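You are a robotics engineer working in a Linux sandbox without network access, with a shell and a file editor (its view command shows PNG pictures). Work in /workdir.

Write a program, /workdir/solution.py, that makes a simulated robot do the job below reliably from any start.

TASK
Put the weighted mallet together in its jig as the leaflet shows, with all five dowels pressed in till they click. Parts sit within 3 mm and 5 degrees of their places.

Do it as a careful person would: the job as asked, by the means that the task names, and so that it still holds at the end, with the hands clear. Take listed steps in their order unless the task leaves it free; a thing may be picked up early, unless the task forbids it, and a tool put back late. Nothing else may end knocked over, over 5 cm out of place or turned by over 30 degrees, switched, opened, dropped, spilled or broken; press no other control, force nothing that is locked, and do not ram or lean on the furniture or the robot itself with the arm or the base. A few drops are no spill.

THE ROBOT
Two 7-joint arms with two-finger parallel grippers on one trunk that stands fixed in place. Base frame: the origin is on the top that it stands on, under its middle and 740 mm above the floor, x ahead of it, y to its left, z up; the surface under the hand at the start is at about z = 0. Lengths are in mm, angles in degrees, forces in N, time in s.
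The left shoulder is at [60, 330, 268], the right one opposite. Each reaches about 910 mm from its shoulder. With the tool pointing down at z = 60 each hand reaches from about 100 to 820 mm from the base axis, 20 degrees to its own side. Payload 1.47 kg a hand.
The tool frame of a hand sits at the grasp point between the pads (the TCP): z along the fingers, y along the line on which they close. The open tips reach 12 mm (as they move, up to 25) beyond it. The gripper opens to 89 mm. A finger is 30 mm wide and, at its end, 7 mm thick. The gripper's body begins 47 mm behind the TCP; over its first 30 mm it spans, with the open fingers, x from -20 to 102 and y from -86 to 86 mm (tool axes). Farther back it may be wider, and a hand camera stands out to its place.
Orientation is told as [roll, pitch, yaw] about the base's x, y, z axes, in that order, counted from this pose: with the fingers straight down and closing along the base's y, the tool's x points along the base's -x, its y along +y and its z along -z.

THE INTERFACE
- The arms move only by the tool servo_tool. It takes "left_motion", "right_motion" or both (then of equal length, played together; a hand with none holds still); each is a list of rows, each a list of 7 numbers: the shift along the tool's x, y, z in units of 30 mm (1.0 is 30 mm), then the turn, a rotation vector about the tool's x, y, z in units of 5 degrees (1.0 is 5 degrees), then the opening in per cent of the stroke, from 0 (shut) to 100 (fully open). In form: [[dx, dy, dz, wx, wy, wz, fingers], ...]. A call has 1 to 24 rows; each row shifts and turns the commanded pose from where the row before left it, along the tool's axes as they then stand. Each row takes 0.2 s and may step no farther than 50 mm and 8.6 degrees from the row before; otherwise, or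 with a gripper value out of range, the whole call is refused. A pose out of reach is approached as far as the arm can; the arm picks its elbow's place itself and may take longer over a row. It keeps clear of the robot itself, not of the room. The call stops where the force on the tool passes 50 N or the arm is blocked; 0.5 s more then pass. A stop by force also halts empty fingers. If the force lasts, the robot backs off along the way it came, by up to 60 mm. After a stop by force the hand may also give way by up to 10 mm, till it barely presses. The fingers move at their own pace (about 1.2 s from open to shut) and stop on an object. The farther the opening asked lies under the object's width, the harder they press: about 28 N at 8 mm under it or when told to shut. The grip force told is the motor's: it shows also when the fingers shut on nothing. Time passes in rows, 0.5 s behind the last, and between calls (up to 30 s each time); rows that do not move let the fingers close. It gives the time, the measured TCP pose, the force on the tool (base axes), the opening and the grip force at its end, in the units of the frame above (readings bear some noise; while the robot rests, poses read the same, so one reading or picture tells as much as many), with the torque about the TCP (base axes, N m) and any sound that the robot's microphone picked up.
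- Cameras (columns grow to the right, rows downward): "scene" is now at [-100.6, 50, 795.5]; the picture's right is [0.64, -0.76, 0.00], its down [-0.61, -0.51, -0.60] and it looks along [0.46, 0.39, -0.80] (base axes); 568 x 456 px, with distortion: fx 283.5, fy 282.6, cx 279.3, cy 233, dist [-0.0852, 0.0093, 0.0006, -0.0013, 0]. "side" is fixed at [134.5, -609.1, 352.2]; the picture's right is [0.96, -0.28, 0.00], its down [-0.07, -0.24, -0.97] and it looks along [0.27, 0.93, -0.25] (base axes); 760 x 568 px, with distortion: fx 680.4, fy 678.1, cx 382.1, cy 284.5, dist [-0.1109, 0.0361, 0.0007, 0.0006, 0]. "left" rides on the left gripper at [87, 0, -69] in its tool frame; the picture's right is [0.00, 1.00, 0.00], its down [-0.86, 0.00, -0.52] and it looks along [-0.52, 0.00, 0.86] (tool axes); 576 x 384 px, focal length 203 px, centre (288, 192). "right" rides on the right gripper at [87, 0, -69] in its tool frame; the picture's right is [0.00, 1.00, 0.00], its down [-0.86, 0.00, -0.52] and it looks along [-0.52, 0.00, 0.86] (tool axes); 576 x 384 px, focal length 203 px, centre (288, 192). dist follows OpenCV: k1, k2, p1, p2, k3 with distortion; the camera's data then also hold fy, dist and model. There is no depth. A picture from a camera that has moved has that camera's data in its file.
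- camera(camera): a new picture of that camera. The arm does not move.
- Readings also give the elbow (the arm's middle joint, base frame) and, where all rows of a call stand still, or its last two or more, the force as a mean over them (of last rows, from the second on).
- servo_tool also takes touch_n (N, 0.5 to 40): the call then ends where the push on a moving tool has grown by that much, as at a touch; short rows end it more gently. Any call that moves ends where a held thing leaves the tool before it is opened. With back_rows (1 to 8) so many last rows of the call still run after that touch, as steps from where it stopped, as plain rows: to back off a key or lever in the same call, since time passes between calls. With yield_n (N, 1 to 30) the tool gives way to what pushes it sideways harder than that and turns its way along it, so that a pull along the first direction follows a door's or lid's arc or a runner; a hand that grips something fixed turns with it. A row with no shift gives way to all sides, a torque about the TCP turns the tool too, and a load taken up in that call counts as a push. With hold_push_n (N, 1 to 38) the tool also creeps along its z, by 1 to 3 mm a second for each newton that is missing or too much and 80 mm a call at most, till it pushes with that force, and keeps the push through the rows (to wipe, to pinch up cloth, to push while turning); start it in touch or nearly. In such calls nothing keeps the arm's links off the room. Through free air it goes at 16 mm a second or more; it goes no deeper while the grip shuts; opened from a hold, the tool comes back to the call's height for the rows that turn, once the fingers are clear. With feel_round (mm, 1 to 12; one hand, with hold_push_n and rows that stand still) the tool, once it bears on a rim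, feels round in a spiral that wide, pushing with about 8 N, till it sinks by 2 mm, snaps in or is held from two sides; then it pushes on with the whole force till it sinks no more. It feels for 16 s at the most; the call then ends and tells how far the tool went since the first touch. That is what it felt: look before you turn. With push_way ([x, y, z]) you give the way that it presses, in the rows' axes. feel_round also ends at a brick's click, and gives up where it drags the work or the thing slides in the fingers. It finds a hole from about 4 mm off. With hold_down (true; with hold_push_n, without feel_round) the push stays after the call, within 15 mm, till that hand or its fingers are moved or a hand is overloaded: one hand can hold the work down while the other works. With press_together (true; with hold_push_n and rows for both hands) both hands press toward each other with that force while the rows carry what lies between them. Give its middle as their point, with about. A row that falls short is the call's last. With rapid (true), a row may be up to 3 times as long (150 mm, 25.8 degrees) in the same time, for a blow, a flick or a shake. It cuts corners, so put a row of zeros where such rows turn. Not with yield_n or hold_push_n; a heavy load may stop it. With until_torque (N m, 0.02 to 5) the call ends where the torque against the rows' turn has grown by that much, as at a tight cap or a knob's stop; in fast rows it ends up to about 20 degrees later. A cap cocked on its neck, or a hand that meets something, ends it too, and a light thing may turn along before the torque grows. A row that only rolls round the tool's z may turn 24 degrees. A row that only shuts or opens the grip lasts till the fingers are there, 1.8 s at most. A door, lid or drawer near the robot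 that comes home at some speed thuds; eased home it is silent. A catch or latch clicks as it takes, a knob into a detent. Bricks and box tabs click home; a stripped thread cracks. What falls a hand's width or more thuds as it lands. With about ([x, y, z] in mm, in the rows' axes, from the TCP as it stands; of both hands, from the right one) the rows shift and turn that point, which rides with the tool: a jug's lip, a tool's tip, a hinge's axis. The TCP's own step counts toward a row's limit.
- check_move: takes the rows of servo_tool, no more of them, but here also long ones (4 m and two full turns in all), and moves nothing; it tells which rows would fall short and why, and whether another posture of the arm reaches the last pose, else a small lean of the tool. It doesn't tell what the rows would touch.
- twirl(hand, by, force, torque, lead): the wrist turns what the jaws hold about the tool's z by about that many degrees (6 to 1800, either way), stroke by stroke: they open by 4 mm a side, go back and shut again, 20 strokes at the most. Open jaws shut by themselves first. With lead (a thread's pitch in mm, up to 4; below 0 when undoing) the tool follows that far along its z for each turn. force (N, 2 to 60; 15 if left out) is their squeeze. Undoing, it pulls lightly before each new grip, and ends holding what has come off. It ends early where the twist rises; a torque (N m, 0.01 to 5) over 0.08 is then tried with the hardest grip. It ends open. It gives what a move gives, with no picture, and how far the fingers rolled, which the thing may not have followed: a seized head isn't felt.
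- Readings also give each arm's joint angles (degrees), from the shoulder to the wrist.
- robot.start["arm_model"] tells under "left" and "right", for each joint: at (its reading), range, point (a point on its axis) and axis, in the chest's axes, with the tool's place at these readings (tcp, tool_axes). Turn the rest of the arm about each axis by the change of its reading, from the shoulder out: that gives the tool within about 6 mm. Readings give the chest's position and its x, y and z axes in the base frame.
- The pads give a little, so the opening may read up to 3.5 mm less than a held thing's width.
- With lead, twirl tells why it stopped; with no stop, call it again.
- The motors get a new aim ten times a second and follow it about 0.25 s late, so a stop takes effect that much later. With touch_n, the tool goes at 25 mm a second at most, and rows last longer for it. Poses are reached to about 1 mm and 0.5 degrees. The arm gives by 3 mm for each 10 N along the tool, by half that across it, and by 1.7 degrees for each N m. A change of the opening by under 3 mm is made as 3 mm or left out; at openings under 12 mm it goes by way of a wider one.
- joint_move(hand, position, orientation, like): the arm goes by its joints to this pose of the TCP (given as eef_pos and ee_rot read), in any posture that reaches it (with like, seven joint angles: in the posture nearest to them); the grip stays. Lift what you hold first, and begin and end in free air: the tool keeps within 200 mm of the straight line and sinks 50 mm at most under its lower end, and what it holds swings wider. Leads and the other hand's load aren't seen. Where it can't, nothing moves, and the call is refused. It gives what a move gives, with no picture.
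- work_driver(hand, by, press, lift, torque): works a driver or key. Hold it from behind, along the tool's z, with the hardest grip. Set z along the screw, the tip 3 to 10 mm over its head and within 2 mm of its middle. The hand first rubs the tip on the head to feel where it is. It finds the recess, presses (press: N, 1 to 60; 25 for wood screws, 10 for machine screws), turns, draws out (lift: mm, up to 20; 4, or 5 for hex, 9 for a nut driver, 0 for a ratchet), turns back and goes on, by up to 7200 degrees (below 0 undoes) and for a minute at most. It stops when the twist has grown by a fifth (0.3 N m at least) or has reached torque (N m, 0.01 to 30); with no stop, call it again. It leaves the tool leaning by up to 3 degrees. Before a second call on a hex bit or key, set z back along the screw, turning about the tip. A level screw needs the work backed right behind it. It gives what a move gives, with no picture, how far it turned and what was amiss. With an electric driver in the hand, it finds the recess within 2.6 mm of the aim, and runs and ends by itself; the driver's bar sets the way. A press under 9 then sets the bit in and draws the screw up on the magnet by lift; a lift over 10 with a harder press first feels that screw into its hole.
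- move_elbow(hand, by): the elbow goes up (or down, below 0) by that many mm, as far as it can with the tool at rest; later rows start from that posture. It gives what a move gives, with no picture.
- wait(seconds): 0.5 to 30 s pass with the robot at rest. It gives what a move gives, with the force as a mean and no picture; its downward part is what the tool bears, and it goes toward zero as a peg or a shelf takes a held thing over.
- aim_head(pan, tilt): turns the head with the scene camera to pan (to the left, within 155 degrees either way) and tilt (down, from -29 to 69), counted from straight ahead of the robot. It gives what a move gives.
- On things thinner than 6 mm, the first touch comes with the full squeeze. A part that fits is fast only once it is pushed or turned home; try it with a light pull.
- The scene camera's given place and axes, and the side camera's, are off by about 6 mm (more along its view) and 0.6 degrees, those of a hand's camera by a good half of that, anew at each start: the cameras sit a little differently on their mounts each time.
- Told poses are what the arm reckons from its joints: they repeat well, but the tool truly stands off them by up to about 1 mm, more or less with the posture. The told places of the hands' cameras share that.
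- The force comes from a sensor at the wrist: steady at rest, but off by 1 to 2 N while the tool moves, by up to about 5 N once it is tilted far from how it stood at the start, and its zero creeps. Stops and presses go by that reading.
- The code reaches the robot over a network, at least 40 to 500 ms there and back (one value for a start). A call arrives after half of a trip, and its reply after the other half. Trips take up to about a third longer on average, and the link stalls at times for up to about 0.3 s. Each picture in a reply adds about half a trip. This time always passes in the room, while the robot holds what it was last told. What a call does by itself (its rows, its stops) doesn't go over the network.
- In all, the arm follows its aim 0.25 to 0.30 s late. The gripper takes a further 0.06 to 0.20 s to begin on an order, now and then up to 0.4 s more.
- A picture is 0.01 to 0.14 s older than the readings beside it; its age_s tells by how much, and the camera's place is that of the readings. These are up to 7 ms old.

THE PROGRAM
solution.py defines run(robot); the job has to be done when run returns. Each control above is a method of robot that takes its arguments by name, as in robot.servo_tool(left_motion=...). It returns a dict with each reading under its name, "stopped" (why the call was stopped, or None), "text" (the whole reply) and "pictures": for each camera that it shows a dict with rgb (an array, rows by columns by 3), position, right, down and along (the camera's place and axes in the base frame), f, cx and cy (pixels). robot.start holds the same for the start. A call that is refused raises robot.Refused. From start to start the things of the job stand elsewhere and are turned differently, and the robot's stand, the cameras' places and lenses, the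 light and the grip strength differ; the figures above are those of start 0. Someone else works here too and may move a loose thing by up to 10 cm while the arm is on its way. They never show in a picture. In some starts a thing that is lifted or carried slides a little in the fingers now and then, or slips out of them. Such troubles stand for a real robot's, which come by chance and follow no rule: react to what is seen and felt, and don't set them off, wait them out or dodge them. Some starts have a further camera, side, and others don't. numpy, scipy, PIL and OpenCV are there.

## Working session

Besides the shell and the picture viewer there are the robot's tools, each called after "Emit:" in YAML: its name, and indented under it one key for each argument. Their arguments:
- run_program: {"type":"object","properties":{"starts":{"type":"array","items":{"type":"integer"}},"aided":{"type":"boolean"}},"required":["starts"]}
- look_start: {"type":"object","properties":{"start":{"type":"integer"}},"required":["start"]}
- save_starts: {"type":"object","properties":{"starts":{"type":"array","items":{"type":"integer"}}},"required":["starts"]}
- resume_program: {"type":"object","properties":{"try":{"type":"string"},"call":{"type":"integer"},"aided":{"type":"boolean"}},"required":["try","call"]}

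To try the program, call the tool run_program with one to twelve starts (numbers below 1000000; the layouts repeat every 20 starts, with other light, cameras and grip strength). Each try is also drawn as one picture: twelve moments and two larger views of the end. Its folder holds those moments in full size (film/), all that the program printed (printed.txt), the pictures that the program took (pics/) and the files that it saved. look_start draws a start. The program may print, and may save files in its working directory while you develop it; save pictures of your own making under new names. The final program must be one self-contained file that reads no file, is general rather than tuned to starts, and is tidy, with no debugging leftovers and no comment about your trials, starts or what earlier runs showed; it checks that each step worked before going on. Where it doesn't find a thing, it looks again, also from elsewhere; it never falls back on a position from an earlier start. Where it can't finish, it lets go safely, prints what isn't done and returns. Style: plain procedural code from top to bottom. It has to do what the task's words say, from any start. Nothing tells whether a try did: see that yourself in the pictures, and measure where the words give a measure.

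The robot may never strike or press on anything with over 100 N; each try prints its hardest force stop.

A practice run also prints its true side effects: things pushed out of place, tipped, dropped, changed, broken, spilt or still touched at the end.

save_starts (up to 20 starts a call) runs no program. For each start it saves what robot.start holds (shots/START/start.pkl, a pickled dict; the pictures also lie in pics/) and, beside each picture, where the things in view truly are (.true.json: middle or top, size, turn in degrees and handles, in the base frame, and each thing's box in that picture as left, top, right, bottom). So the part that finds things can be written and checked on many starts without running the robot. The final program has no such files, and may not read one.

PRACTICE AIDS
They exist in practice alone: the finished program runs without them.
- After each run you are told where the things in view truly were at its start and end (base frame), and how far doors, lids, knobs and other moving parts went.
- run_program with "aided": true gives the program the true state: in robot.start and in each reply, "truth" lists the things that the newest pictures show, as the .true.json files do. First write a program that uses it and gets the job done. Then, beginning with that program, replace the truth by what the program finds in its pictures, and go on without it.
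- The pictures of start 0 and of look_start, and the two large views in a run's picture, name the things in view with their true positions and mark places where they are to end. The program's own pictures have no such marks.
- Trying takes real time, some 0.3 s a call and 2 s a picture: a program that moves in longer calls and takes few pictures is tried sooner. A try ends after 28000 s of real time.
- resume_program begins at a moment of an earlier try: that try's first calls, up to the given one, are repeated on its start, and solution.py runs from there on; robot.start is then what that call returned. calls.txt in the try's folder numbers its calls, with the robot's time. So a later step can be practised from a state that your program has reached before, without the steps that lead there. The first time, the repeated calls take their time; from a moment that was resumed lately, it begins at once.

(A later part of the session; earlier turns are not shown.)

```bash
cd /workdir; cat src/p3.py
```

```text
# ---------------------------------------------------------------- Finding things

def overlap(thing):
    """How deep the thing would stick in the table or in what else is known to be there; below 0 if it floats."""
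    points = carried(thing['pose'], KINDS[thing['kind']]['skin'])
    points = np.vstack([points, (points + middle_of(thing)) / 2, middle_of(thing)])
    return -clearances(points, blockers_of(thing)).min()


def plausibility(thing):
    """Nothing for a thing that would stick in another, and less than 1 for one that rests on nothing known."""
    depth = overlap(thing)
    return 0.0 if depth > (3.5 if is_round(thing) else 6) else 0.7 if depth < -3.5 else 1.0


def score_of(thing, views):
    edges, colour = support(thing, views)
    return edges * min(1.0, colour / 0.5)


def best_of(finds):
    return max([(0.0, None)] + finds, key=lambda find: find[0])


def lying_level(kind, guesses, views):
    """Scores and measured poses of a thing that rests on something level, from guesses at them."""
    finds = []
    for _, pose in guesses:
        thing = dict(kind=kind, pose=pose)
        if -4 < overlap(thing) < 9:
            fit([flat(thing, 5, 5)], views)
            finds.append((score_of(thing, views) * plausibility(thing), thing['pose']))
    return finds


def finds_on(kind, views, ground, reach):
    """Scores and poses at which a thing of this kind stands on the ground plane."""
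    return lying_level(kind, search(kind, views, ground, shift(), reach), views)


def straight_edges(views, plane, reach, length, spin, count):
    """Scores and poses of straight lines along the plane's y, beyond which it gets brighter along x."""
    steps, total = 0, 1e-6
    for _, hues, weight, _ in plan_view(views, plane, reach, 3.0):
        slope = cv2.Sobel(cv2.GaussianBlur(hues[..., 2], (0, 0), 1.0), cv2.CV_32F, 0, 1) / 8
        steps, total = steps + weight * np.tanh(slope / 0.03), total + weight
    along = np.arange(-length / 2 - 45, length / 2 + 46, 3.0)
    pattern = np.c_[0 * along, along], np.where(np.abs(along) <= length / 2, 1.0, -0.5)
    matches = best_matches(steps / total, pattern, np.arange(-spin, spin + 0.1, 1.0), 3.0, 1.0, count)
    return [(score, plane @ pose) for score, pose in matches if score > 0.35]


def jig_pose():
    return all_of('jig')[0]['pose']


def find_fixtures(views):
    """Finds the jig and the rack of dowels; says whether both were found."""
    for kind in ('jig', 'rack'):
        if not all_of(kind):
            score, pose = best_of(finds_on(kind, views, shift(400, 150), 400))
            if score < 0.22:
                return False
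            things.append(dict(kind=kind, pose=pose, fixed=True))
    return True


def find_room(views):
    """Finds the wall on the jig's left and the leaflets that lean behind it."""
    things[:] = others_than(*all_of('wall'), *all_of('leaflet'))
    for _, pose in straight_edges(views, jig_pose() @ shift(0, 450) @ turn(z=-90), 249, 400, 2, 1):
        things.append(dict(kind='wall', pose=shift(y=pose[1, 3])))
    for _, pose in straight_edges(views, jig_pose() @ shift(100, -250), 600, 420, 9, 20):
        apart = all(np.linalg.norm(pose[:3, 3] - other['pose'][:3, 3]) > 430 for other in all_of('leaflet'))
        if apart and 60 < carried(inverse(jig_pose()), pose[:3, 3])[0] < 200:
            things.append(dict(kind='leaflet', pose=pose @ turn(y=LEAFLET_LEAN)))


def look_at(hand, point, distance, heading):
    """Takes the open hand to where its camera sees this point, and looks. Gives a list of one view, or of none."""
    solids, outline = surroundings(hand), hand_points(STROKE)
    bearing = heading_of(np.subtract(point[:2], SHOULDERS[hand][:2]))
    options = itertools.product((0, -15, 15, -30, 30, -45), (0, 30, -30, 60, -60), (0, 50, 100))
    for lean, swing, farther in sorted(options, key=lambda option: np.abs(option) @ (2, 1, 0.7)):
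        tool = (shift(*point) @ turn(z=bearing) @ turn(y=lean) @ shift(z=distance + farther)
                @ pointing_down(heading + swing - bearing))
        points = carried(tool, outline)
        if points[:, 2].min() > CARRY_HEIGHT and clearances(points, solids).min() > 25:
            posture = posture_for(hand, [tool], solids, 0)
            if posture is not None:
                try:
                    travel(hand, tool, posture)
                except Refusal:
                    continue
                return [look(hand)]
    return []


def looks_round(hand, point, distance, headings=(70, 0, -70)):
    return [view for heading in headings for view in look_at(hand, point, distance, heading)]


def overview(places=((-280, -260), (-40, -290), (-40, 230), (-280, 200)), heading=0):
    """Views of the table all round the jig."""
    return [view for x, y in places for view in look_at('left', carried(jig_pose(), (x, y, 0)), 240, heading)]


def calibrate(hand):
    """Measures where the camera sits on the hand, by the fixtures seen from three sides; gives the views."""
    views = looks_round(hand, carried(jig_pose(), (-70, -60, 0)), 170, (90, 0, -90))
    if not views:
        raise Trouble('the jig cannot be looked at')
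    reach = 5 if not robot_state['calibrated'] else 0
    entries = [flat(thing, reach, reach / 3) for thing in all_of('jig') + all_of('rack')]
    for widths in ((12, 9, 6, 4), (4, 2.5, 1.5, 1.5)):
        fit(entries, views, widths, mount=(3, 3, 4, 0.4, 0.4, 0.4))
    robot_state['calibrated'].add(hand)
    return views


def register(view, focus):
    """Corrects the view's tool pose by what it shows of the fixtures and the work round this point."""
    hand = view['hand']
    mount = robot_state['mount'][hand]
    entries = [flat(thing, 0, 0) for thing in others_than() if thing.get('fixed')]
    fit(entries, [view], (3, 2, 1.5), mount=(0.6, 0.6, 0.6, 0.1, 0.1, 0.1), focus=focus)
    view['tool'] = camera_of(view) @ inverse(mount)
    robot_state['mount'][hand] = mount
    return view


def survey():
    """Finds the fixtures, the room and the loose parts."""
    views = [view_from(hand, robot_state['robot'].start['pictures'][hand]) for hand in SHOULDERS]
    for way in ((-60, -40, 70), (-40, -60, 30), (0, 120, 0), None):
        if find_fixtures(views):
            break
        if way is None:
            raise Trouble('the jig and the rack were not found')
        glide('left', shift(*way) @ robot_state['aim']['left'])
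        views.append(look('left'))
    find_room(views)
    park('right')
    far_views, views = views, calibrate('left')
    things.extend(dict(kind='dowel', pose=all_of('rack')[0]['pose'] @ shift(x, y, 4)) for x, y in RACK_HOLES)
    views += overview()
    find_room(views + far_views[1:2])
    middle = jig_pose() @ shift(-90, -30)
    for kind in LOOSE_PARTS:
        score, pose = best_of(finds_on(kind, views, middle, 430))
        things.append(dict(kind=kind, pose=pose if score > SURE else middle, lost=score <= SURE))
        if score > SURE:
            robot_state['spots'].append(middle_of(things[-1]) * (1, 1, 0))


def confirm(part, view):
    """Measures a part where it is thought to be, or finds it on the table close by; says whether it was seen."""
    x, y, _ = middle_of(part)
    part['lost'] = True
    again, views = dict(kind=part['kind'], pose=part['pose']), with_known_edges([view])
    fit([flat(again, 3, 3)], views)
    finds = [(score_of(again, views) + 0.04, again['pose'])] + finds_on(part['kind'], views, shift(x, y), 130)
    score, pose = best_of(finds)
    if score > SURE:
        part.update(pose=pose, lost=False)
    return not part['lost']


def stances_of(kind):
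    """The ways in which a part may lie on something level."""
    if 'radius' in KINDS[kind]:
        return [shift(), turn(y=90)]
    return [shift(), turn(x=90), turn(y=90)] if kind == 'block' else [shift()]


def dropped(kind, pose):
    """This pose, at the lowest height at which the part sticks in nothing."""
    thing = dict(kind=kind, pose=pose)
    thing['pose'] = shift(z=-foot_of(thing)) @ pose
    while overlap(thing) > 1 and foot_of(thing) < 80:
        thing['pose'] = shift(z=2) @ thing['pose']
    return thing['pose']


def leaning(kind, pose, views):
    """The score and pose of a part near this level pose that may lean in any way."""
    thing, finds = dict(kind=kind, pose=pose), []
    middle = middle_of(thing)
    views = sorted(views, key=lambda view: np.linalg.norm(camera_of(view)[:3, 3] - middle))[:4]
    frame = shift(*middle) @ turn(z=heading_of(min(pose[:3, :3].T, key=lambda axis: abs(axis[2]))))
    leans = [(0, 0)] + [lean for angle in (14, -14, 30, -30) for lean in ((0, angle), (angle, 0))]
    for start in [pose] + [dropped(kind, frame @ turn(*lean) @ inverse(frame) @ pose) for lean in leans]:
        thing['pose'] = start
        axes, spin = (start[:3, :3], 0) if is_round(thing) else (np.eye(3), 10)
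        for widths in ((10, 7, 5, 3), (3, 2, 1.5)):
            fit([(thing, axes, (6, 6, 6, 10, 10, spin))], views, widths)
        finds.append((score_of(thing, views) * plausibility(thing) - 0.06, thing['pose']))
    return max(finds, key=lambda find: find[0])


def seated(kind, site, views):
    """The score and pose of a part as it may sit in its place, all the way down or not."""
    finds = []
    for height in np.arange(0, site['entry'] + 4, 4):
        thing = dict(kind=kind, pose=pose_at(site, height))
        fit([(thing, np.eye(3), (0.6, 0.6, 1.5, 0.4, 0.4, 0 if is_round(thing) else 0.6))], views, (3, 2, 1.5, 1.5))
        finds.append((score_of(thing, views) - 0.03 * (height > 0), thing['pose']))
    return max(finds, key=lambda find: find[0])


def apart(kind, finds, count):
    """The best few of these finds that lie in different places."""
    kept, middle = [], KINDS[kind]['middle']
    for score, pose in sorted(finds, key=lambda find: -find[0]):
        if all(np.linalg.norm((carried(pose, middle) - carried(other, middle))[:2]) > 15 for _, other in kept):
            kept.append((score, pose))
    return kept[:count]


def finds_anyhow(part, views, centre, reach, sites):
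    """The likeliest scores and poses of a part within reach of the centre: in a site, level on something, or leaning."""
    kind, views, tops = part['kind'], with_known_edges(views), {0}
    for thing in others_than():
        if 'hue' in KINDS[thing['kind']] and solid_distances(np.array([centre]), solids_of([thing])).min() < reach + 70:
            tops.add(round(carried(thing['pose'], (0, 0, KINDS[thing['kind']]['boxes'][0][5]))[2] / 2) * 2)
    finds = [seated(kind, site, views) for site in sites if np.linalg.norm(site['frame'][:2, 3] - centre[:2]) < reach + 20]
    for stance in stances_of(kind):
        guesses = [guess for top in tops for guess in search(kind, views, shift(*centre[:2], top), stance, reach, 6)]
        finds += lying_level(kind, guesses, views) + [leaning(kind, pose, views) for _, pose in apart(kind, guesses, 2)]
    middle, doubted = KINDS[kind]['middle'], part.get('doubted', [])
    return apart(kind, [(score * 0.6 ** sum(np.linalg.norm(carried(pose, middle) - place) < 15 for place in doubted), pose)
                        for score, pose in finds], 2)


def seek(part, sites):
    """Finds a part that is not where it was thought to be, however it has come to lie."""
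    centre, finds = middle_of(part) * (1, 1, 0), []
    views = looks_round('left', centre, 150)
    for reach in (150, 430, 430):
        if reach > 150:
            centre = carried(jig_pose(), (-90, -30, 0))
            views += overview(((-280, -260), (-40, -290), (-60, 0), (-40, 230), (-280, 200), (-330, -30)),
                              chance.uniform(-90, 90))
        for score, pose in finds_anyhow(part, views, centre, reach, sites):
            if score > SURE / 2 and best_of(finds)[0] < CERTAIN:
                middle = carried(pose, KINDS[part['kind']]['middle'])
                close = looks_round('left', middle, 115)
                views += close
                finds += finds_anyhow(part, close or views, middle, 24, sites)
        score, pose = best_of(finds)
        if score > (CERTAIN if reach == 150 else SURE):
            part.update(pose=pose, lost=False)
            return
    raise Trouble(f"the {part['kind']} was not found")
```

```bash
cd /workdir; head -c 29000 src/p4.py
```

```text
# ---------------------------------------------------------------- Choosing a hold and a place

def site_at(frame, spins, entry=0.0, release=0.0, resting=shift(), final=False):
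    """A place for a part: its seat, the turns it may take, and how high above that it meets the work and is let go."""
    return dict(frame=frame, spins=spins, entry=entry, release=release, resting=resting, final=final)


def pose_at(site, height):
    return site['frame'] @ shift(z=height) @ site['resting']


def site_of(step):
    """The step's place: in the jig for the first cheek, in its block for a weight, else on that cheek as it lies."""
    kind, x, y, seat, entry, release = step
    frame, cheek = jig_pose(), all_of('marked cheek')[0]
    if kind != 'marked cheek':
        skew = (heading_of(cheek['pose'][:3, 0]) - heading_of(frame[:3, 0]) + 90) % 180 - 90
        frame = shift(*cheek['pose'][:2, 3] - frame[:2, 3]) @ frame @ turn(z=0 if kind == 'handle' else skew)
    frame = frame @ shift(x, y, seat)
    if kind == 'weight':
        frame[:2, 3] = min((block['pose'][:2, 3] for block in all_of('block')), key=lambda xy: np.linalg.norm(xy - frame[:2, 3]))
    return site_at(frame, range(0, 360, KINDS[kind].get('period', 15)), entry - seat, release - seat, final=True)


def rack_sites():
    return [site_at(all_of('rack')[0]['pose'] @ shift(x, y, 4), range(0, 360, 15), 16, 6) for x, y in RACK_HOLES]


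def spare_sites(part, stance, goal=None):
    """Free places to set a part down: in the rack, on the jig's plate, where other parts have lain.

    With a goal, only those from which the left hand can take the part on to it.
    """
    kind, spins = part['kind'], range(0, 360, 45)
    if kind == 'dowel' and tilt_of(stance) < 1:
        sites = rack_sites()
    else:
        frames = [jig_pose() @ shift(-110, y, 16) for y in (0, -54, 54)] + [shift(*spot) for spot in robot_state['spots']]
        sites = [site_at(frame, spins, resting=resting_pose(kind, stance)) for frame in frames]
    solids = solids_of(others_than())
    sites = [site for site in sites if clearances(carried(site['frame'], [(0, 0, 22)]), solids).min() > 5]
    for site in sites if goal else []:
        period = KINDS[kind].get('period', 1)
        onward = {spin: plan_move('left', dict(kind=kind, pose=site['frame'] @ turn(z=spin) @ site['resting']), [goal], (0,))
                  for spin in {spin % period for spin in site['spins']}}
        site['spins'] = [spin for spin in site['spins'] if onward[spin % period]]
    return sites


def closings_on(part):
    """The lines along which the fingers may close on a part as it lies: direction, width and a point."""
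    spec, pose = KINDS[part['kind']], part['pose']
    if not is_round(part):
        return [(pose[:3, axis], width, carried(pose, (x, 0, spec['middle'][2]))) for axis, width, x in spec['grips']]
    axis, middle = pose[:3, 2], middle_of(part)
    if abs(axis[2]) > 0.9:
        return [(unit(np.cross(axis, turn(z=a)[:3, 0])), 2 * spec['radius'], middle) for a in range(0, 180, 15)]
    return [(unit(np.cross(axis, (0, 0, 1))), 2 * spec['radius'], middle), (axis, spec['boxes'][0][5], middle)]


def holds_on(part, tilts):
    """Ways to hold a part as it lies: a cost, the tool's pose and the width between the pads."""
    axis, holds = part['pose'][:3, 2], []
    for (closing, width, point), sign in itertools.product(closings_on(part), (1, -1)):
        if abs(closing[2]) > 0.6:
            continue
        frame = shift(*point)
        ahead = unit(np.cross(sign * closing, (0, 0, -1)))
        frame[:3, :3] = np.c_[ahead, sign * closing, np.cross(ahead, sign * closing)]
        if abs(axis @ closing) < 0.5:
            frame = frame @ turn(y=(heading_of((axis @ frame[:3, 2], axis @ ahead)) + 45) % 90 - 45)
        corners = carried(inverse(frame) @ part['pose'], KINDS[part['kind']]['corners'])
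        top, height, extent = corners[:, 2].min(), np.ptp(corners[:, 2]), np.clip(np.ptp(corners[:, 0]) / 2, 16, 65)
        least = height / 2 + 2 if is_round(part) and abs(axis[2]) <= 0.9 and height < 25 else 7
        depths = sorted({min(depth, height - 1.3) for depth in (21 if height > 40 else 15, 12, 9.5, 7)}, reverse=True)
        for tilt, share, (rank, depth) in itertools.product(tilts, (0, 0.33, -0.33, 0.66, -0.66), enumerate(depths)):
            if depth >= least:
                corner = 15 * math.sin(math.radians(tilt))
                tool = (frame @ shift(share * extent + corner, 0, top + depth - abs(corner))
                        @ turn(y=tilt) @ shift(z=-fingertip(width)))
                cost = 6 * abs(share) + 1.2 * rank + abs(abs(tilt) - abs(tilts[0])) / 4 + abs(heading_of(tool[:3, 0])) / 150
                holds.append((cost, tool, width))
    return holds


def grip_of(part, tool):
    """The part's pose in this tool frame, counted with its top toward the hand."""
    grip, middle = inverse(tool) @ part['pose'], KINDS[part['kind']]['middle']
    return grip @ shift(*middle) @ turn(x=180) @ shift(*-middle) if grip[2, 2] > 0.01 else grip


def hand_fits(tool, gaps, solids, grow=0.0):
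    points = carried(tool, np.vstack([hand_points(gap, grow) for gap in gaps]))
    if points[:, 2].min() < 0.8:
        return False
    solids = solids_near(solids, carried(tool, (20, 0, -75)), 160)
    return all(clearances(points[first::5], solids).min() > 0.8 for first in range(5))


def hover_over(tool):
    return raised(shift(z=65) @ tool, hand_points(STROKE), CARRY_HEIGHT + 3)


def reaches(hand, tool, solids, wrist, barred):
    """Whether the arm reaches this pose and the one above it; barred keeps the like of what it does not."""
    key = (wrist, *np.round(tool[:3, 3] / 50), *np.round(tool[:3, :2].ravel() * 8))
    hover = hover_over(tool)
    if (key not in barred and hand_fits(hover, [STROKE], solids, 8)
            and posture_for(hand, [tool, hover], solids, wrist) is not None):
        return True
    barred.add(key)
    return False


def setting_for(hand, part, grip, width, sites, solids, wrist, barred):
    """The first of these sites, turned as is best, at which the hand can let go of a part so held; or None."""
    for site in sites:
        near, ways = solids_near(solids, site['frame'][:3, 3], 300), []
        for spin in site['spins']:
            turned = dict(site, frame=site['frame'] @ turn(z=spin))
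            tool = pose_at(turned, site['release']) @ inverse(grip)
            if angle_between(tool[:3, 2], (0, 0, -1)) < (14 if site['final'] else 62):
                ways.append((abs(heading_of(tool[:3, 0]) - 5), tool, turned))
        for _, tool, turned in sorted(ways, key=lambda way: way[0]):
            body = carried(pose_at(turned, site['entry'] + 3), KINDS[part['kind']]['skin'])
            if (hand_fits(tool, [width, width + 12], near, 1.5) and clearances(body, near).min() > 1
                    and reaches(hand, tool, solids, wrist, barred)):
                return turned
    return None


def plan_move(hand, part, sites, tilts):
    """The best way for this hand to take the part to one of the sites; or None."""
    solids, own = obstacles_for(hand, part), solids_of([part])
    near, settings, barred = solids_near(solids, middle_of(part), 300), {}, set()
    holds = [hold for hold in holds_on(part, tilts) if not any(
        np.linalg.norm(hold[1][:3, 3] - old[:3, 3]) < 6 and np.linalg.norm(turn_between(hold[1], old)) < 10
        for old in part.get('failed', []))]
    options = [(hold[0] + extra + 3 * abs(wrist), number, wrist, spare, grow) for number, hold in enumerate(holds)
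               for wrist in (0, 1, -1) for extra, spare, grow in ((0, 20, 4), (1, 12, 3), (3, 8, 1.5), (6, 5, 0))]
    ruled_out = set()
    for _, number, wrist, spare, grow in sorted(options):
        _, tool, width = holds[number]
        if (number, wrist) in ruled_out:
            continue
        ruled_out.add((number, wrist))
        grip = grip_of(part, tool)
        key = (wrist, *np.round(grip[:3, 2 if is_round(part) else 0:] * 5).ravel())
        if settings.get(key, True) is None:
            continue
        if not hand_fits(tool, [width + 5], near):
            ruled_out.update({(number, 0), (number, 1), (number, -1)})
        elif not hand_fits(tool, [width + spare, width], near, grow) or not hand_fits(tool, [width + spare], own):
            ruled_out.remove((number, wrist))
        elif reaches(hand, tool, solids, wrist, barred):
            settings[key] = setting_for(hand, part, grip, width, sites, solids, wrist, barred)
            if settings[key]:
                return dict(hand=hand, tool=tool, wrist=wrist, width=width, spare=spare, site=settings[key])
    return None


def next_move(part, site):
    """Straight to its place if that can be done; else to where the part can be taken better."""
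    upright = abs(part['pose'][2, 2]) > 0.8
    plan = plan_move('left', part, [site], (0, 10, -10)) if upright else None
    for hand in SHOULDERS:
        if not plan:
            park('left' if hand == 'right' else 'right')
            tilts = (0, 12, -12, 25, -25, 40, -40) if upright else (45, -45, 35, -35, 55, -55)
            plan = plan_move(hand, part, spare_sites(part, shift(), site), tilts)
        if not plan and not upright:
            stance = turn(x=90) if abs(part['pose'][2, 1]) > 0.7 and not is_round(part) else turn(y=90)
            plan = plan_move(hand, part, spare_sites(part, stance), (0, 15, -15, 30, -30))
    if not plan:
        part.update(lost=True, failed=[], doubted=part['doubted'] + [middle_of(part)])
        raise Trouble(f"there is no way to take hold of the {part['kind']}")
    return plan


# ---------------------------------------------------------------- Handling

def line_up_over(part, site):
    """Brings a hand over the part and measures it from there; gives the plan and that view."""
    view = None
    for _ in range(5):
        plan = next_move(part, site)
        hand, hover = plan['hand'], hover_over(plan['tool'])
        if (view and view['hand'] == hand and side_of(joints_of(hand)) == plan['wrist']
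                and np.linalg.norm(hover[:3, 3] - view['tool'][:3, 3]) < 12
                and np.linalg.norm(turn_between(hover, view['tool'])) < 12):
            return plan, view
        if hand not in robot_state['calibrated']:
            calibrate(hand)
        try:
            travel(hand, hover, posture_for(hand, [plan['tool'], hover], obstacles_for(hand, part), plan['wrist']))
        except Refusal:
            part['failed'].append(plan['tool'])
            continue
        view = register(look(hand), middle_of(part))
        if not confirm(part, view):
            raise Trouble(f"the {part['kind']} is not where it was")
        for other in others_than(part):
            if other['kind'] in LOOSE_PARTS and not other.get('fixed') and solid_distances(
                    np.array([middle_of(part)]), solids_of([other])).min() < 90:
                fit([flat(other, 2, 2)], [view], (4, 2.5, 1.5))
    raise Trouble(f"the {part['kind']} does not keep its place")


def pick_up(part, plan, view):
    hand, width = plan['hand'], plan['width']
    told = robot_state['aim'][hand] @ inverse(view['tool'])
    target = told @ plan['tool']
    set_gap(hand, width + plan['spare'])
    glide(hand, shift(z=45) @ target)
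    if glide(hand, target, 4, touch=5) and tool_of(hand)[2, 3] > target[2, 3] + 2:
        part['failed'].append(plan['tool'])
        raise Trouble(f"the fingers met something on their way down to the {part['kind']}")
    set_gap(hand, width - 8.5 if width > 21 else 0)
    if abs(gap_of(hand) - width) > 3:
        set_gap(hand, max(gap_of(hand) + 6, width + plan['spare']))
        part['failed'].append(plan['tool'])
        raise Trouble(f"the fingers did not close on the {part['kind']}")
    grip = grip_of(part, inverse(told) @ robot_state['aim'][hand])
    robot_state['load'][hand] = dict(thing=part, grip=grip, width=width)
    part.update(failed=[], stuck=False, clicks=robot_state['clicks'])
    rise(hand)


def measure_grip(view):
    """Measures how the held part sits in the fingers, where it may have slid or swung."""
    load, tool, finds = load_of(view['hand']), view['tool'], []
    part, pads = load['thing'], shift(z=fingertip(load['width']) - 6)
    for slide, swing in itertools.product((0, 4, 8, 13, -4), (0, 6, -6, 14, -14)):
        part['pose'] = tool @ shift(z=slide) @ pads @ turn(y=swing) @ inverse(pads) @ load['grip']
        fit([(part, tool[:3, :3], (0.8, 0.4, 2.5, 0.3, 1.0, 0 if is_round(part) else 0.4))], [view], (4, 2.5, 1.5, 1.5))
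        finds.append((support(part, [view])[0] - 0.03 * (slide != 0) - 0.05 * (swing != 0), part['pose']))
    score, part['pose'] = max(finds, key=lambda find: find[0])
    load['grip'] = inverse(tool) @ part['pose']
    return score


def height_over(part, site):
    """How high the part is above its seat."""
    middle = KINDS[part['kind']]['middle']
    return (carried(part['pose'], middle) - carried(pose_at(site, 0), middle))[2]


def aim_at(hand, site):
    """Brings the held part just above its place, by what the camera shows of both."""
    for _ in range(4):
        view = register(look(hand), site['frame'][:3, 3])
        measure_grip(view)
        error = inverse(view['tool']) @ pose_at(site, site['entry'] + 7) @ inverse(load_of(hand)['grip'])
        if glide(hand, robot_state['aim'][hand] @ error, 5, touch=6):
            raise Trouble('the part met something on the way to its place')
        if np.linalg.norm(error[:2, 3]) < 0.6 and abs(error[2, 3]) < 3:
            break


def lower_into(hand, site):
    """Lowers the held part to where it is let go, feeling for the way in if it meets a rim; says whether it is in."""
    part = load_of(hand)['thing']
    for feel in (True, False):
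        depth = height_over(part, site) - site['release'] + (3 if site['release'] == 0 else 0)
        glide(hand, shift(z=-depth) @ robot_state['aim'][hand], 2, touch=4)
        height = height_over(part, site)
        if height < max(site['release'] + 2, site['entry'] - 6) + (2 if site['entry'] == 0 else 0):
            return True
        if not feel or height > site['entry'] + 4 or site['entry'] == 0:
            return False
        still = [[0, 0, 0, 0, 0, 0, robot_state['opening'][hand]]] * 3
        call('servo_tool', **{f'{hand}_motion': still}, hold_push_n=9, feel_round=3,
             push_way=(-tool_of(hand)[2, :3]).tolist())
        robot_state['aim'][hand] = tool_of(hand)
        if height_over(part, site) < site['release'] + 1:
            return True
    return False


def let_go(hand):
    load = robot_state['load'].pop(hand)
    set_gap(hand, load['width'] + 12)
    glide(hand, shift(z=30) @ robot_state['aim'][hand], 6)
    rise(hand)


def put_down(hand, site):
    part, grip = load_of(hand)['thing'], load_of(hand)['grip']
    low = pose_at(site, site['release']) @ inverse(grip)
    hover = raised(pose_at(site, site['entry'] + 16) @ inverse(grip), outline_of(hand))
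    travel(hand, hover, posture_for(hand, [low, hover], surroundings(hand), side_of(joints_of(hand))))
    for _ in range(3):
        aim_at(hand, site)
        at_rest = reading(hand, 'contact_force')
        if lower_into(hand, site):
            if site['final'] and part['kind'] == 'dowel':
                push_down(hand, tool_of(hand)[2, 3] - height_over(part, site), 11, at_rest)
            let_go(hand)
            part['pose'] = pose_at(site, 0)
            return
        glide(hand, shift(z=max(5.0, site['entry'] + 10 - height_over(part, site))) @ robot_state['aim'][hand], 5)
    raise Trouble(f"the {part['kind']} does not go into its place")


def press(part, site, force):
    """Presses on a part with the shut fingertips; gives how high they feel it to be above its seat."""
    kind = part['kind']
    spot = (-22 if kind == 'handle' else 0, 0, KINDS[kind]['boxes'][0][5])
    top = carried(part['pose'], spot)
    target = shift(*top) @ pointing_down(0 if kind == 'dowel' else 90) @ shift(z=-fingertip(0))
    above = raised(target, hand_points(0), max(CARRY_HEIGHT, top[2] + 12))
    travel('left', above, posture_for('left', [target, above], surroundings('left'), 0))
    set_gap('left', 0)
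    glide('left', above)
    at_rest, lowest = reading('left', 'contact_force'), shift(z=-height_over(part, site) - 6) @ target
    glide('left', lowest, 2, touch=3)
    push_down('left', lowest[2, 3], force, at_rest)
    height = tool_of('left')[2, 3] - fingertip(0) - carried(pose_at(site, 0), spot)[2]
    glide('left', shift(z=10) @ robot_state['aim']['left'], 5)
    rise('left')
    return height


def inspect(part, site):
    """Looks at a part that is in its place, and measures how it sits there; gives the view."""
    set_gap('left', STROKE)
    over = raised(robot_state['aim']['left'], hand_points(STROKE), site['frame'][2, 3] + 85)
    glide('left', over)
    part['lost'] = True
    view = register(look('left'), site['frame'][:3, 3])
    score, part['pose'] = seated(part['kind'], site, [view])
    if score < SURE:
        raise Trouble(f"the {part['kind']} is not to be seen in its place")
    part['lost'] = False
    return view


def in_place(part, site):
    """Whether the part has entered its place, so that at most a push from above is wanting."""
    kind, pose = part['kind'], inverse(site['frame']) @ part['pose']
    period = KINDS[kind].get('period', 1)
    skew = (heading_of(pose[:3, 0]) + period / 2) % period - period / 2
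    aside = np.linalg.norm((carried(pose, KINDS[kind]['middle']) - KINDS[kind]['middle'])[:2])
    return aside < 4 and abs(skew) < 4 and abs(pose[2, 2]) > 0.99 and height_over(part, site) < site['entry'] - 2


def make_fast(part, site):
    """Sees to it that the part sits all the way down, and that a dowel has clicked."""
    dowel = part['kind'] == 'dowel'
    for force in (28, 36, 42) if dowel else (0, 10, 18):
        clicked = robot_state['clicks'] > part['clicks']
        felt = press(part, site, 12 if dowel and clicked else force) if force else None
        view = inspect(part, site)
        down = height_over(part, site) < 1.8 if felt is None else -3 < felt < 2
        if down and (not dowel or force > 40 or robot_state['clicks'] > part['clicks']):
            part.update(pose=pose_at(site, 0), fixed=True)
            fit([flat(part, 0.8, 0.8)], [view], (3, 2, 1.5, 1.5))
            return
    part['stuck'] = True
    raise Trouble(f"the {part['kind']} does not sit in its place")


def free_hands():
    """Sets down whatever is held, and opens the hands up in the free air."""
    for hand in SHOULDERS:
        rise(hand)
        load = load_of(hand)
        if load:
            part, grip = load['thing'], load['grip']
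            stance = shift() if part['pose'][2, 2] > 0.7 else turn(y=90)
            site = setting_for(hand, part, grip, load['width'], spare_sites(part, stance), surroundings(hand),
                               side_of(joints_of(hand)), set())
            if site is None or load.get('awkward'):
                glide(hand, shift(z=-foot_of(part) - 3) @ robot_state['aim'][hand], 3, touch=4)
                let_go(hand)
                part['lost'] = True
            else:
                load['awkward'] = True
                put_down(hand, site)
        if gap_of(hand) < STROKE - 3:
            set_gap(hand, STROKE)


def do_step(steps):
    """Takes a part to its place in one of these steps, which are all of a kind; gives the step that is done.

    It tries again whenever something goes wrong.
    """
    kind, sites = steps[0][0], [site_of(step) for step in steps]
    loose = [thing for thing in all_of(kind) if not thing.get('fixed')]
    part = min(loose, key=lambda thing: (bool(thing.get('lost')), middle_of(thing)[0]))
    part.update(clicks=robot_state['clicks'], failed=[], doubted=[])
    for _ in range(16):
        try:
            free_hands()
            park('right')
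            if len(part['failed']) >= 3:
                part.update(lost=True, failed=[], doubted=part['doubted'] + [middle_of(part)])
            if part.get('lost'):
                seek(part, sites + (rack_sites() if kind == 'dowel' else []))
            if part.get('stuck') or not any(in_place(part, site) for site in sites):
                plan, view = line_up_over(part, sites[0])
                pick_up(part, plan, view)
                put_down(plan['hand'], plan['site'])
            for step, site in zip(steps, sites):
                if in_place(part, site):
                    make_fast(part, site)
                    return step
        except Trouble as trouble:
            print(f'Trying again, as {trouble}.')
    raise Trouble(f'the {kind} could not be put in its place')


def begin(robot):
    robot_state.update({'robot': robot, 'reading': robot.start, 'clicks': 0, 'spots': [], 'calibrated': set()})
    robot_state.update({name: {} for name in ('model', 'aim', 'opening', 'load', 'mount', 'grey', 'hand points')})
    things[:] = [dict(kind='trunk', pose=shift())]
    for hand, shoulder in SHOULDERS.items():
        model = {name: np.array(robot.start['arm_model'][hand][name], float)
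                 for name in ('at', 'range', 'point', 'axis', 'tcp', 'tool_axes')}
        robot_state['model'][hand] = dict(model, axis=unit(model['axis']))
        robot_state['aim'][hand] = tool_of(hand)
        robot_state['opening'][hand] = 100.0
        robot_state['mount'][hand] = NOMINAL_MOUNT
        things.append(dict(kind='column', pose=shift(*shoulder[:2])))
    prepare_models()


def run(robot):
    begin(robot)
    to_do = list(STEPS)
    try:
        survey()
        while to_do:
            to_do.remove(do_step([step for step in to_do if step[0] == to_do[0][0]]))
        print('The mallet is put together.')
    except Trouble as trouble:
        print(f'Giving up, as {trouble}. Not in place:', ', '.join(step[0] for step in to_do))
    for _ in range(3):
        try:
            free_hands()
            rise('left', 200)
            return
        except Trouble as trouble:
            print(f'The hands are not clear yet, as {trouble}.')
```

```bash
cd /workdir; cat src/tail.py; cat src/x_drop.py; cat ed.py; cat dev.py; cat pq.sh; cat t2.py; cat t8.py; cat t10.py; ls runs
```

```text
# ======== dev only
import pickle, copy, time as _time
DEV = dict(n=0, t0=_time.time())
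TRUE_NAMES = {'marked cheek': ('marked cheek', -90), 'red cheek': ('red cheek', -90), 'handle': ('mallet handle', 90), 'block': ('core block', 90), 'weight': ('brass weight', 0), 'dowel': ('dowel', 0)}
def r1(v, n=1): return np.round(np.asarray(v, float), n).tolist()
def desc(t):
    m = middle_of(t); s = f"{t['kind']} {r1(m)} yaw {heading_of(t['pose'][:3, 0]):.1f} tilt {tilt_of(t['pose']):.1f}"
    tr = DEV.get('truth')
    if tr and t['kind'] in TRUE_NAMES:
        name, d = TRUE_NAMES[t['kind']]
        c = [i for i in tr if i['name'] == name]
        if c:
            i = min(c, key=lambda i: np.linalg.norm(m - i['centre']))
            s += f" | err {r1(m - i['centre'])}" + ('' if is_round(t) else f" dyaw {(heading_of(t['pose'][:3, 0]) - i['yaw'] - d + 90) % 180 - 90:.1f}") + f" ttilt {i['tilt']}"
    return s
def now(): return f"[{robot_state['reading'].get('time_s', 0):.0f}s]"
def wrap(name, after=None, before=None):
    f = globals()[name]
    def g(*a, **k):
        if before: before(*a, **k)
        r = f(*a, **k)
        if after: after(r, *a, **k)
        return r
    globals()[name] = g
def dev_look(hand):
    call('wait', seconds=0.5)
    r = robot_state['robot'].camera(camera=hand)
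    DEV['truth'] = r.get('truth'); DEV['n'] += 1
    pic = r['pictures'][hand]
    import inspect as _i
    tag = [f.function for f in _i.stack()[1:6] if f.function not in ('g', '<listcomp>')][:3]
    load = load_of(hand)
    pickle.dump(dict(pic=pic, hand=hand, reading={k: v for k, v in robot_state['reading'].items() if k not in ('pictures', 'text', 'truth')}, things=copy.deepcopy(things), held=None if not load else ([i for i, t in enumerate(things) if t is load['thing']][0], load['grip'], load['width']), mount=robot_state['mount'], grey=robot_state['grey'], truth=DEV['truth'], tag=tag), open(f"v{DEV['n']:03d}.pkl", 'wb'))
    print(f"    look {DEV['n']} {tag[0]} {now()}")
    return view_from(hand, pic)
look = dev_look
def after_call(r, control, **k):
    h = k.get('hand') or ('right' if 'right_motion' in k else 'left'); R = robot_state['reading']
    if control == 'joint_move':
        dj = np.abs(joints_of(h) - k['like']).max()
        if dj > 6 or r or abs(k['like'][4]) > 60: print(f"    jm {h} {r1(k['position'], 0)} like {r1(k['like'], 0)} got {r1(joints_of(h), 0)} {r}")
    elif control == 'servo_tool' and (r or R.get('heard') or DEV.get('loud')):
        print(f"    servo {r1(reading(h, 'eef_pos'))} aim {r1(robot_state['aim'][h][:3, 3])} F {r1(reading(h, 'contact_force'))} gap {gap_of(h)} {R.get('heard', '')} {'FEEL ' if 'feel_round' in k else ''}{(r or '').split(';')[0][:70]}")
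wrap('call', after_call)
_call = call
def call(control, **k):
    try: return _call(control, **k)
    except Refusal as e:
        print('    REFUSED', e, r1(joints_of(k.get('hand', 'left')), 0), '->', r1(k.get('like', 0), 0), r1(k.get('position', 0), 0)); raise
def after_survey(r):
    print('survey', now(), 'mount', r1((inverse(NOMINAL_MOUNT) @ robot_state['mount']['left'])[:3, 3]), r1(turn_between(NOMINAL_MOUNT, robot_state['mount']['left']), 2))
    for t in things[3:]:
        if t['kind'] != 'dowel': print('  ', desc(t) if 'hue' in KINDS[t['kind']] and not t.get('fixed') else (t['kind'], r1(t['pose'][:3, 3]), round(heading_of(t['pose'][:3, 0]), 2)), 'LOST' if t.get('lost') else '')
wrap('survey', after_survey)
_best_of = best_of
def best_of(finds):
    DEV['scores'] = r1(sorted([f[0] for f in finds], reverse=True)[:3], 2)
    if not robot_state['calibrated'] or len(all_of('weight')) < 2: print('   scores', DEV['scores'])
    return _best_of(finds)
wrap('do_step', before=lambda steps: print('STEP', steps[0][:3], now(), f"real {_time.time() - DEV['t0']:.0f}"))
wrap('confirm', lambda r, part, view: print('  confirm', r, DEV['scores'], desc(part)))
def before_pick(part, plan, view):
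    g = inverse(part['pose']) @ plan['tool']
    print(f"  pick {plan['hand']} {'final' if plan['site']['final'] else 'spare ' + str(r1(plan['site']['frame'][:3, 3], 0))} head {heading_of(plan['tool'][:3, 0]):.0f} tilt {angle_between(plan['tool'][:3, 2], (0, 0, -1)):.0f} w {plan['width']}+{plan['spare']} tcp {r1(g[:3, 3])}")
wrap('pick_up', before=before_pick)
def before_grip(view): DEV['g'] = load_of(view['hand'])['grip']
def after_grip(r, view):
    l = load_of(view['hand']); m = KINDS[l['thing']['kind']]['middle']
    print(f"  grip {r:.2f} d {r1(carried(l['grip'], m) - carried(DEV['g'], m))} rot {r1(DEV['g'][:3, :3] @ turn_between(DEV['g'], l['grip']))} reg {r1(view['tool'][:3, 3] - tool_of(view['hand'])[:3, 3])}", desc(l['thing']))
wrap('measure_grip', after_grip, before_grip)
wrap('lower_into', lambda r, hand, site: print(f"  lowered {r} height {height_over(load_of(hand)['thing'], site):.1f} (release {site['release']}, entry {site['entry']})"))
def before_push(*a): DEV['loud'] = DEV.get('push loud')
def after_push(r, hand, lowest, force, rest): DEV['loud'] = False; print(f"  pushed to {force} N: tcp z {tool_of(hand)[2, 3]:.1f} clicks {robot_state['clicks']}")
wrap('push_down', after_push, before_push)
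wrap('press', lambda r, part, site, force: print(f'  pressed {force}: felt {r:.1f}'))
_score_of = score_of
def score_of(thing, views):
    s = _score_of(thing, views); DEV.setdefault('all', []).append(s); return s
def before_inspect(*a): DEV['all'] = []
wrap('inspect', lambda r, part, site: print('  inspect', round(height_over(part, site), 1), r1(DEV['all'], 2), 'off', r1(middle_of(part) - carried(pose_at(site, 0), KINDS[part['kind']]['middle'])), desc(part)), before_inspect)
wrap('finds_anyhow', lambda r, part, views, centre, reach, sites: [print(f'  anyhow {reach} {s:.2f} ({len(views)} views)', desc(dict(kind=part['kind'], pose=p))) for s, p in r])
def before_seek(part, site):
    print('  seek', desc(part), now()); DEV['seeks'] = DEV.get('seeks', 0) + 1
    if DEV['seeks'] > 1: raise SystemExit('dev cap')
def after_seek(r, part, site): print('  seek found', desc(part)); DEV['seeks'] = 0
wrap('seek', after_seek, before_seek)
_print = print
def print(*a, **k):
    _print(*a, **k)
    if str(a[0]).startswith('Trying again'):
        DEV['troubles'] = DEV.get('troubles', 0) + 1
        if DEV['troubles'] > 8: raise SystemExit('dev cap')
_run = run
def run(robot):
    try:
        _run(robot)
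    except SystemExit as e:
        print('STOP', e)
    finally:
        print('END', now(), f"real {_time.time() - DEV['t0']:.0f}", 'looks', DEV['n'])

DROP = dict(rng=None, armed=False, kinds=None, p=1.0)
_pick_up, _do_step = pick_up, do_step
def pick_up(part, plan, view):
    _pick_up(part, plan, view)
    if not DROP['armed']: return
    DROP['armed'] = False
    hand, site, rng = plan['hand'], plan['site'], DROP['rng']
    grip = load_of(hand)['grip']
    low = pose_at(site, site['release']) @ inverse(grip)
    hover = raised(pose_at(site, site['entry'] + 16) @ inverse(grip), outline_of(hand))
    goal = posture_for(hand, [low, hover], surroundings(hand), side_of(joints_of(hand)))
    share = float(np.clip(rng.uniform(-0.2, 1.2), 0, 1))
    if goal is not None and share > 0:
        path = [joints_of(hand)] + route(hand, goal); u = share * (len(path) - 1); i = min(int(u), len(path) - 2)
        for j in path[1:i + 1] + [path[i] + (path[i + 1] - path[i]) * (u - i)]: swing(hand, j, forward(hand, j)[0])
    print(f'  DROP share {share:.2f} at', r1(middle_of(part) - jig_pose()[:3, 3], 0), 'in jig')
    set_gap(hand, load_of(hand)['width'] + 7)
def do_step(steps):
    if DROP['rng'] is None: DROP['rng'] = np.random.default_rng(int(robot_state['grey']['left'][0] * 1e6) % 100000)
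    DROP['armed'] = (DROP['kinds'] is None or steps[0][0] in DROP['kinds']) and DROP['rng'].uniform() < DROP['p']
    DEV['troubles'] = DEV['seeks'] = 0
    loose = [t for t in all_of(steps[0][0]) if not t.get('fixed')]
    part = min(loose, key=lambda thing: (bool(thing.get('lost')), middle_of(thing)[0]))
    try:
        return _do_step(steps)
    except (Trouble, SystemExit) as e:
        print('FAILED STEP', steps[0][:3], e, [(r1(i['centre']), i['tilt']) for i in DEV.get('truth') or [] if i['name'] == TRUE_NAMES[steps[0][0]][0]])
        if steps[0][0] == 'marked cheek': raise
        part.update(fixed=True, lost=True); DEV['troubles'] = 0
        return steps[0]
import re
def _p(path): return '/workdir/src/'+(path if path.endswith('.py') else path+'.py')
def sub(path,a,b):
    p=open(_p(path)).read()
    assert p.count(a)==1,(p.count(a),a)
    open(_p(path),'w').write(p.replace(a,b))
def redef(path,name,text):
    p=open(_p(path)).read()
    m=re.compile(r'^def '+name+r'\(.*?\n(?=^\S|\Z)',re.S|re.M).search(p); assert m,name
    p=p[:m.start()]+(text.strip('\n')+'\n\n\n' if text.strip() else '')+p[m.end():]
    open(_p(path),'w').write(p.rstrip('\n')+'\n')
"""offline harness: exec the sources"""
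import pickle, json, time, sys
src=''.join(open(f'/workdir/src/{p}.py').read() for p in ('p1','p2','p3','p4') if __import__('os').path.exists(f'/workdir/src/{p}.py'))
exec(compile(src,'sol','exec'))
from tools import load, sheet, gam
from lay import L
class Mock:
    class Refused(Exception): pass
    def __init__(s,start): s.start=start
def true_jig(s):
    d=[i[1] for i in L[s%20] if i[0]=='dowel']
    kx=380 if min(abs(np.array([p[0] for p in d])[:,None]-np.array([308,344,380,416,452])).min(1))<2 else 330
    p=d[0];i=round((p[0]-kx+72)/36);ky=p[1]-(22 if i%2==0 else -22)
    return np.array([kx+85,ky+160.])
def draw(view,rgb,ths,scale=2,g=0.7):
    im=cv2.resize(gam(np.asarray(rgb),g),None,fx=scale,fy=scale,interpolation=cv2.INTER_CUBIC)
    for t in ths:
        if 'edges' in KINDS[t['kind']]:
            pts,_=edges_facing(t['kind'],t['pose'],camera_of(view)[:3,3])
            if not len(pts): continue
            pts=pts[in_sight(view,pts,blockers_of(t))]
        elif t['kind'] in('leaflet','wall'):
            b=KINDS[t['kind']]['boxes'][0]
            pts=carried(t['pose'],[(0,y,0) for y in range(-210,211,10)]+[(0,y,z) for y in (-210,210) for z in range(0,330,10)] if t['kind']=='leaflet' else [(x,0,0) for x in range(-400,400,10)])
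        else: continue
        px,d=project(view,pts)
        for p in px[d>30]: cv2.circle(im,tuple(int(v) for v in np.clip(np.round(((p+0.5)*scale-0.5)*16),-1e6,1e6)),16,(0,0,255) if t['kind']!='dowel' else (255,0,255),-1,cv2.LINE_AA,4)
    return im
def restore(path):
    """put the state of a saved look back; gives view, record"""
    d=load(path)
    if 'model' not in robot_state: begin(Mock(load('/workdir/shots/0/start.pkl')))
    robot_state['reading']=d['reading']; things[:]=d['things']; robot_state['mount']=dict(d['mount']); robot_state['grey']=d['grey']
    robot_state['load']={}
    if d['held']: robot_state['load'][d['hand']]=dict(thing=things[d['held'][0]],grip=d['held'][1],width=d['held'][2])
    return view_from(d['hand'],d['pic']),d
def show(paths,out='v/a.png',cols=2,crop=None,scale=2,marks=True):
    ims=[]
    for p in paths:
        v,d=restore(p); im=draw(v,d['pic']['rgb'],others_than() if marks else [],scale)
        if crop: im=im[crop[2]*scale:crop[3]*scale,crop[0]*scale:crop[1]*scale]
        im=np.ascontiguousarray(im); cv2.putText(im,p[-8:-4],(5,18),0,0.6,(255,255,0),2); ims.append(im)
    sheet(ims,cols,out)
#!/bin/sh
# very compact log
grep -E '^(STEP|Trying|FAILED|Giving|END|The |  DROP|  seek found|  pick|    REFUSED)' runs/$1/printed.txt | sed 's/Trying again, as/ T:/; s/ yaw [-0-9.]*//; s/ dyaw [-0-9.]*//; s/\.0\b//g' | cut -c1-${2:-150}
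exec(open('/workdir/dev.py').read())
NAMES={'marked cheek':('marked cheek',-90),'red cheek':('red cheek',-90),'mallet handle':('handle',90),'core block':('block',90),'brass weight':('weight',0)}
def setup(s):
    st=load(f'shots/{s}/start.pkl'); begin(Mock(st)); robot_state['reading']=dict(st)
    J=true_jig(s); jig=shift(*J)
    things.append(dict(kind='jig',pose=jig,fixed=True)); things.append(dict(kind='rack',pose=jig@shift(-85,-160),fixed=True))
    things.append(dict(kind='wall',pose=shift(y=J[1]+390)))
    things.append(dict(kind='leaflet',pose=jig@shift(116,-715)@turn(y=36)))
    things.extend(dict(kind='dowel', pose=all_of('rack')[0]['pose'] @ shift(x, y, 4)) for x, y in RACK_HOLES)
    for n,p,sz,yaw in L[s]:
        if n=='leaflet' and p[1]>J[1]-400: things.append(dict(kind='leaflet',pose=shift(p[0],p[1])@turn(z=yaw+90)@shift(-92)@turn(y=36)))
        if n in NAMES:
            k,d=NAMES[n]; things.append(dict(kind=k,pose=shift(p[0],p[1])@turn(z=yaw+d)@shift(95 if k=='handle' else 0)))
            robot_state['spots'].append(middle_of(things[-1])*(1,1,0))
    robot_state['calibrated']={'left','right'}
LOG=[]
def set_arm(hand,joints):
    tool=forward(hand,joints)[0]; r=robot_state['reading']
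    r[hand+'_joint angles']=list(joints); r[hand+'_eef_pos']=list(tool[:3,3]); r[hand+'_ee_rot']=list(Rotation.from_matrix((tool@FINGERS_DOWN)[:3,:3]).as_euler('xyz',degrees=True))
    robot_state['aim'][hand]=tool
    for h,l in robot_state['load'].items(): l['thing']['pose']=tool_of(h)@l['grip']
def call(control,**a):
    if control=='joint_move':
        LOG.append(np.round(a['like']).astype(int).tolist()); set_arm(a['hand'],np.array(a['like']))
    return ''
def glide(hand,target,stride=20,touch=None):
    j=solve_joints(hand,target,joints_of(hand))
    if j is None: print('   GLIDE FAIL',np.round(joints_of(hand)),np.round(target[:3,3]),np.round(tool_of(hand)[:3,3])); return False
    set_arm(hand,j); return False
def look(hand): return dict(hand=hand)
def sim_step(step,part=None,verbose=False):
    if part is None:
        part=min([t for t in all_of(step[0]) if not t.get('fixed')],key=lambda t:middle_of(t)[0])
    for k in range(4):
        t0=time.time(); LOG.clear()
        park('right')
        plan=next_move(part,site_of(step)); hand=plan['hand']; site=plan['site']; tp=time.time()-t0
        hover=hover_over(plan['tool'])
        travel(hand,hover,posture_for(hand,[plan['tool'],hover],obstacles_for(hand,part),plan['wrist'])); n1=len(LOG); j1=LOG[-1]
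        glide(hand,plan['tool'])
        grip=grip_of(part,plan['tool']); robot_state['load'][hand]=dict(thing=part,grip=grip,width=plan['width']); robot_state['reading'][hand+'_finger_gap']=plan['width']
        low = pose_at(site, site['release']) @ inverse(grip)
        hover = raised(pose_at(site, site['entry'] + 16) @ inverse(grip), outline_of(hand))
        travel(hand, hover, posture_for(hand, [low, hover], surroundings(hand), side_of(joints_of(hand))))
        glide(hand,low); robot_state['load'].clear(); part['pose']=pose_at(site,0); rise(hand); robot_state['reading'][hand+'_finger_gap']=STROKE
        tl=angle_between(plan['tool'][:3,2],(0,0,-1)); g=inverse(grip)
        odd=hand!='left' or not site['final'] or tl>1 or plan['spare']<12 or len(LOG)>7 or abs(j1[4])>90 or time.time()-t0>4
        if odd or verbose: print('  ',step[0],hand,'final' if site['final'] else 'spare %s'%np.round(site['frame'][:3,3]),'at',np.round(plan['tool'][:3,3]),'head %.0f tilt %.0f'%(heading_of(plan['tool'][:3,0]),tl),'w',plan['width'],'spare',plan['spare'],'tcp in part',np.round(g[:3,3],1),'put head %.0f'%heading_of(low[:3,0]),'ways',n1,len(LOG)-n1,j1,LOG[-1],'t %.1f %.1f'%(tp,time.time()-t0))
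        if site['final']: part['fixed']=True; return
    print('   NOT DONE')
if __name__=='__main__':
  for s in map(int,sys.argv[1:]):
    setup(s); print('layout',s)
    try:
        park('right'); print('   park',LOG); LOG.clear()
        n=len(looks_round('left', carried(jig_pose(), (-70, -60, 0)), 170, (90, 0, -90)))+len(overview()); print('   views',n,len(LOG))
        for step in STEPS: sim_step(step,verbose=s==0)
    except Trouble as e: print('   TROUBLE',e)
exec(open('/workdir/dev.py').read())
def test(run,ns,kind,centre,reach,true):
    vs=[restore(f'runs/{run}/v{n:03d}.pkl')[0] for n in ns]
    part=[t for t in all_of(kind) if t.get('lost')][0]
    sites=[site_of(s) for s in STEPS if s[0]==kind]+(rack_sites() if kind=='dowel' else [])
    t0=time.time(); r=finds_anyhow(part,vs,np.array(centre,float),reach,sites)
    print(run,ns,kind,'true',true,'t %.1f'%(time.time()-t0))
    for s,p in r:
        t=dict(kind=kind,pose=p); print('   %.2f'%s,middle_of(t).round(1),'tilt %.1f'%tilt_of(p),'head %.0f %.0f'%(heading_of(p[:3,0]),heading_of(p[:3,2])),'ov %.1f'%overlap(t))
if __name__=='__main__':
  test('008_start2',(61,62,63),'weight',(354,295,0),150,(349,297,26))
  test('008_start2',(64,65,66),'weight',(349,297,26),24,(349,297,26))
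  test('008_start0',(34,35,36),'dowel',(451,110,0),150,(452,112,31))
  test('008_start0',(37,38,39),'dowel',(451,110,0),150,(452,112,31))
  test('008_start5',(8,9,10),'marked cheek',(415,376,0),150,(410,376,24,21))
  test('008_start5',(11,12,13),'marked cheek',(411,376,20),24,(410,376,24,21))
exec(open('/workdir/dev.py').read())
import cProfile,pstats
v,d=restore('runs/011_start12/v340.pkl'); robot_state['spots']=[np.array(p,float) for p in ((240,547,0),(298,385,0),(441,514,0),(385,-67,0),(479,33,0),(508,-72,0),(252,-37,0))]
part=[t for t in all_of('weight') if not t.get('fixed')][0]; print(middle_of(part),tilt_of(part['pose']),d['tag']); part['failed']=[]; part['lost']=False
site=site_of(STEPS[10])
t0=time.time(); sites=spare_sites(part,shift(),site); print(time.time()-t0,[(s['frame'][:3,3].round(),len(s['spins'])) for s in sites])
def f():
  for tilts in ((45,-45,35,-35,55,-55),(60,-60,30,-30)):
    t0=time.time(); p=plan_move('left',part,sites,tilts); print(time.time()-t0,p and (p['tool'].round(2),p['site']['frame'][:3,3]))
cProfile.run('f()','/tmp/prof'); pstats.Stats('/tmp/prof').sort_stats('cumtime').print_stats(14)
solids=obstacles_for('left',part); near=solids_near(solids,middle_of(part),300)
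for tilts in ((45,-45),(60,-60,30,-30)):
  for c,tool,w in holds_on(part,tilts):
    if w!=20 or c>12: continue
    grip=grip_of(part,tool); a=hand_fits(tool,[w+5],near)
    if not a: continue
    r=[reaches('left',tool,solids,k,set()) for k in (0,1,-1)]
    s=sites[2]; low=pose_at(s,0)@inverse(grip); pts=carried(low,hand_points(w,1.5))
    print('%.1f'%c,'head %.0f'%heading_of(tool[:3,0]),'cam up %.2f'%tool[2,0],r,'place: cam up %.2f'%low[2,0],'lowest',pts[pts[:,2].argmin()][2].round(1),hand_points(w,1.5)[pts[:,2].argmin()].round())
002_start1
003_start0
004_start0
005_start20
006_start1
007_start0
007_start1
008_start0
008_start1
008_start2
008_start5
009_start2
010_start2
011_start1
011_start12
011_start2
011_start5
```

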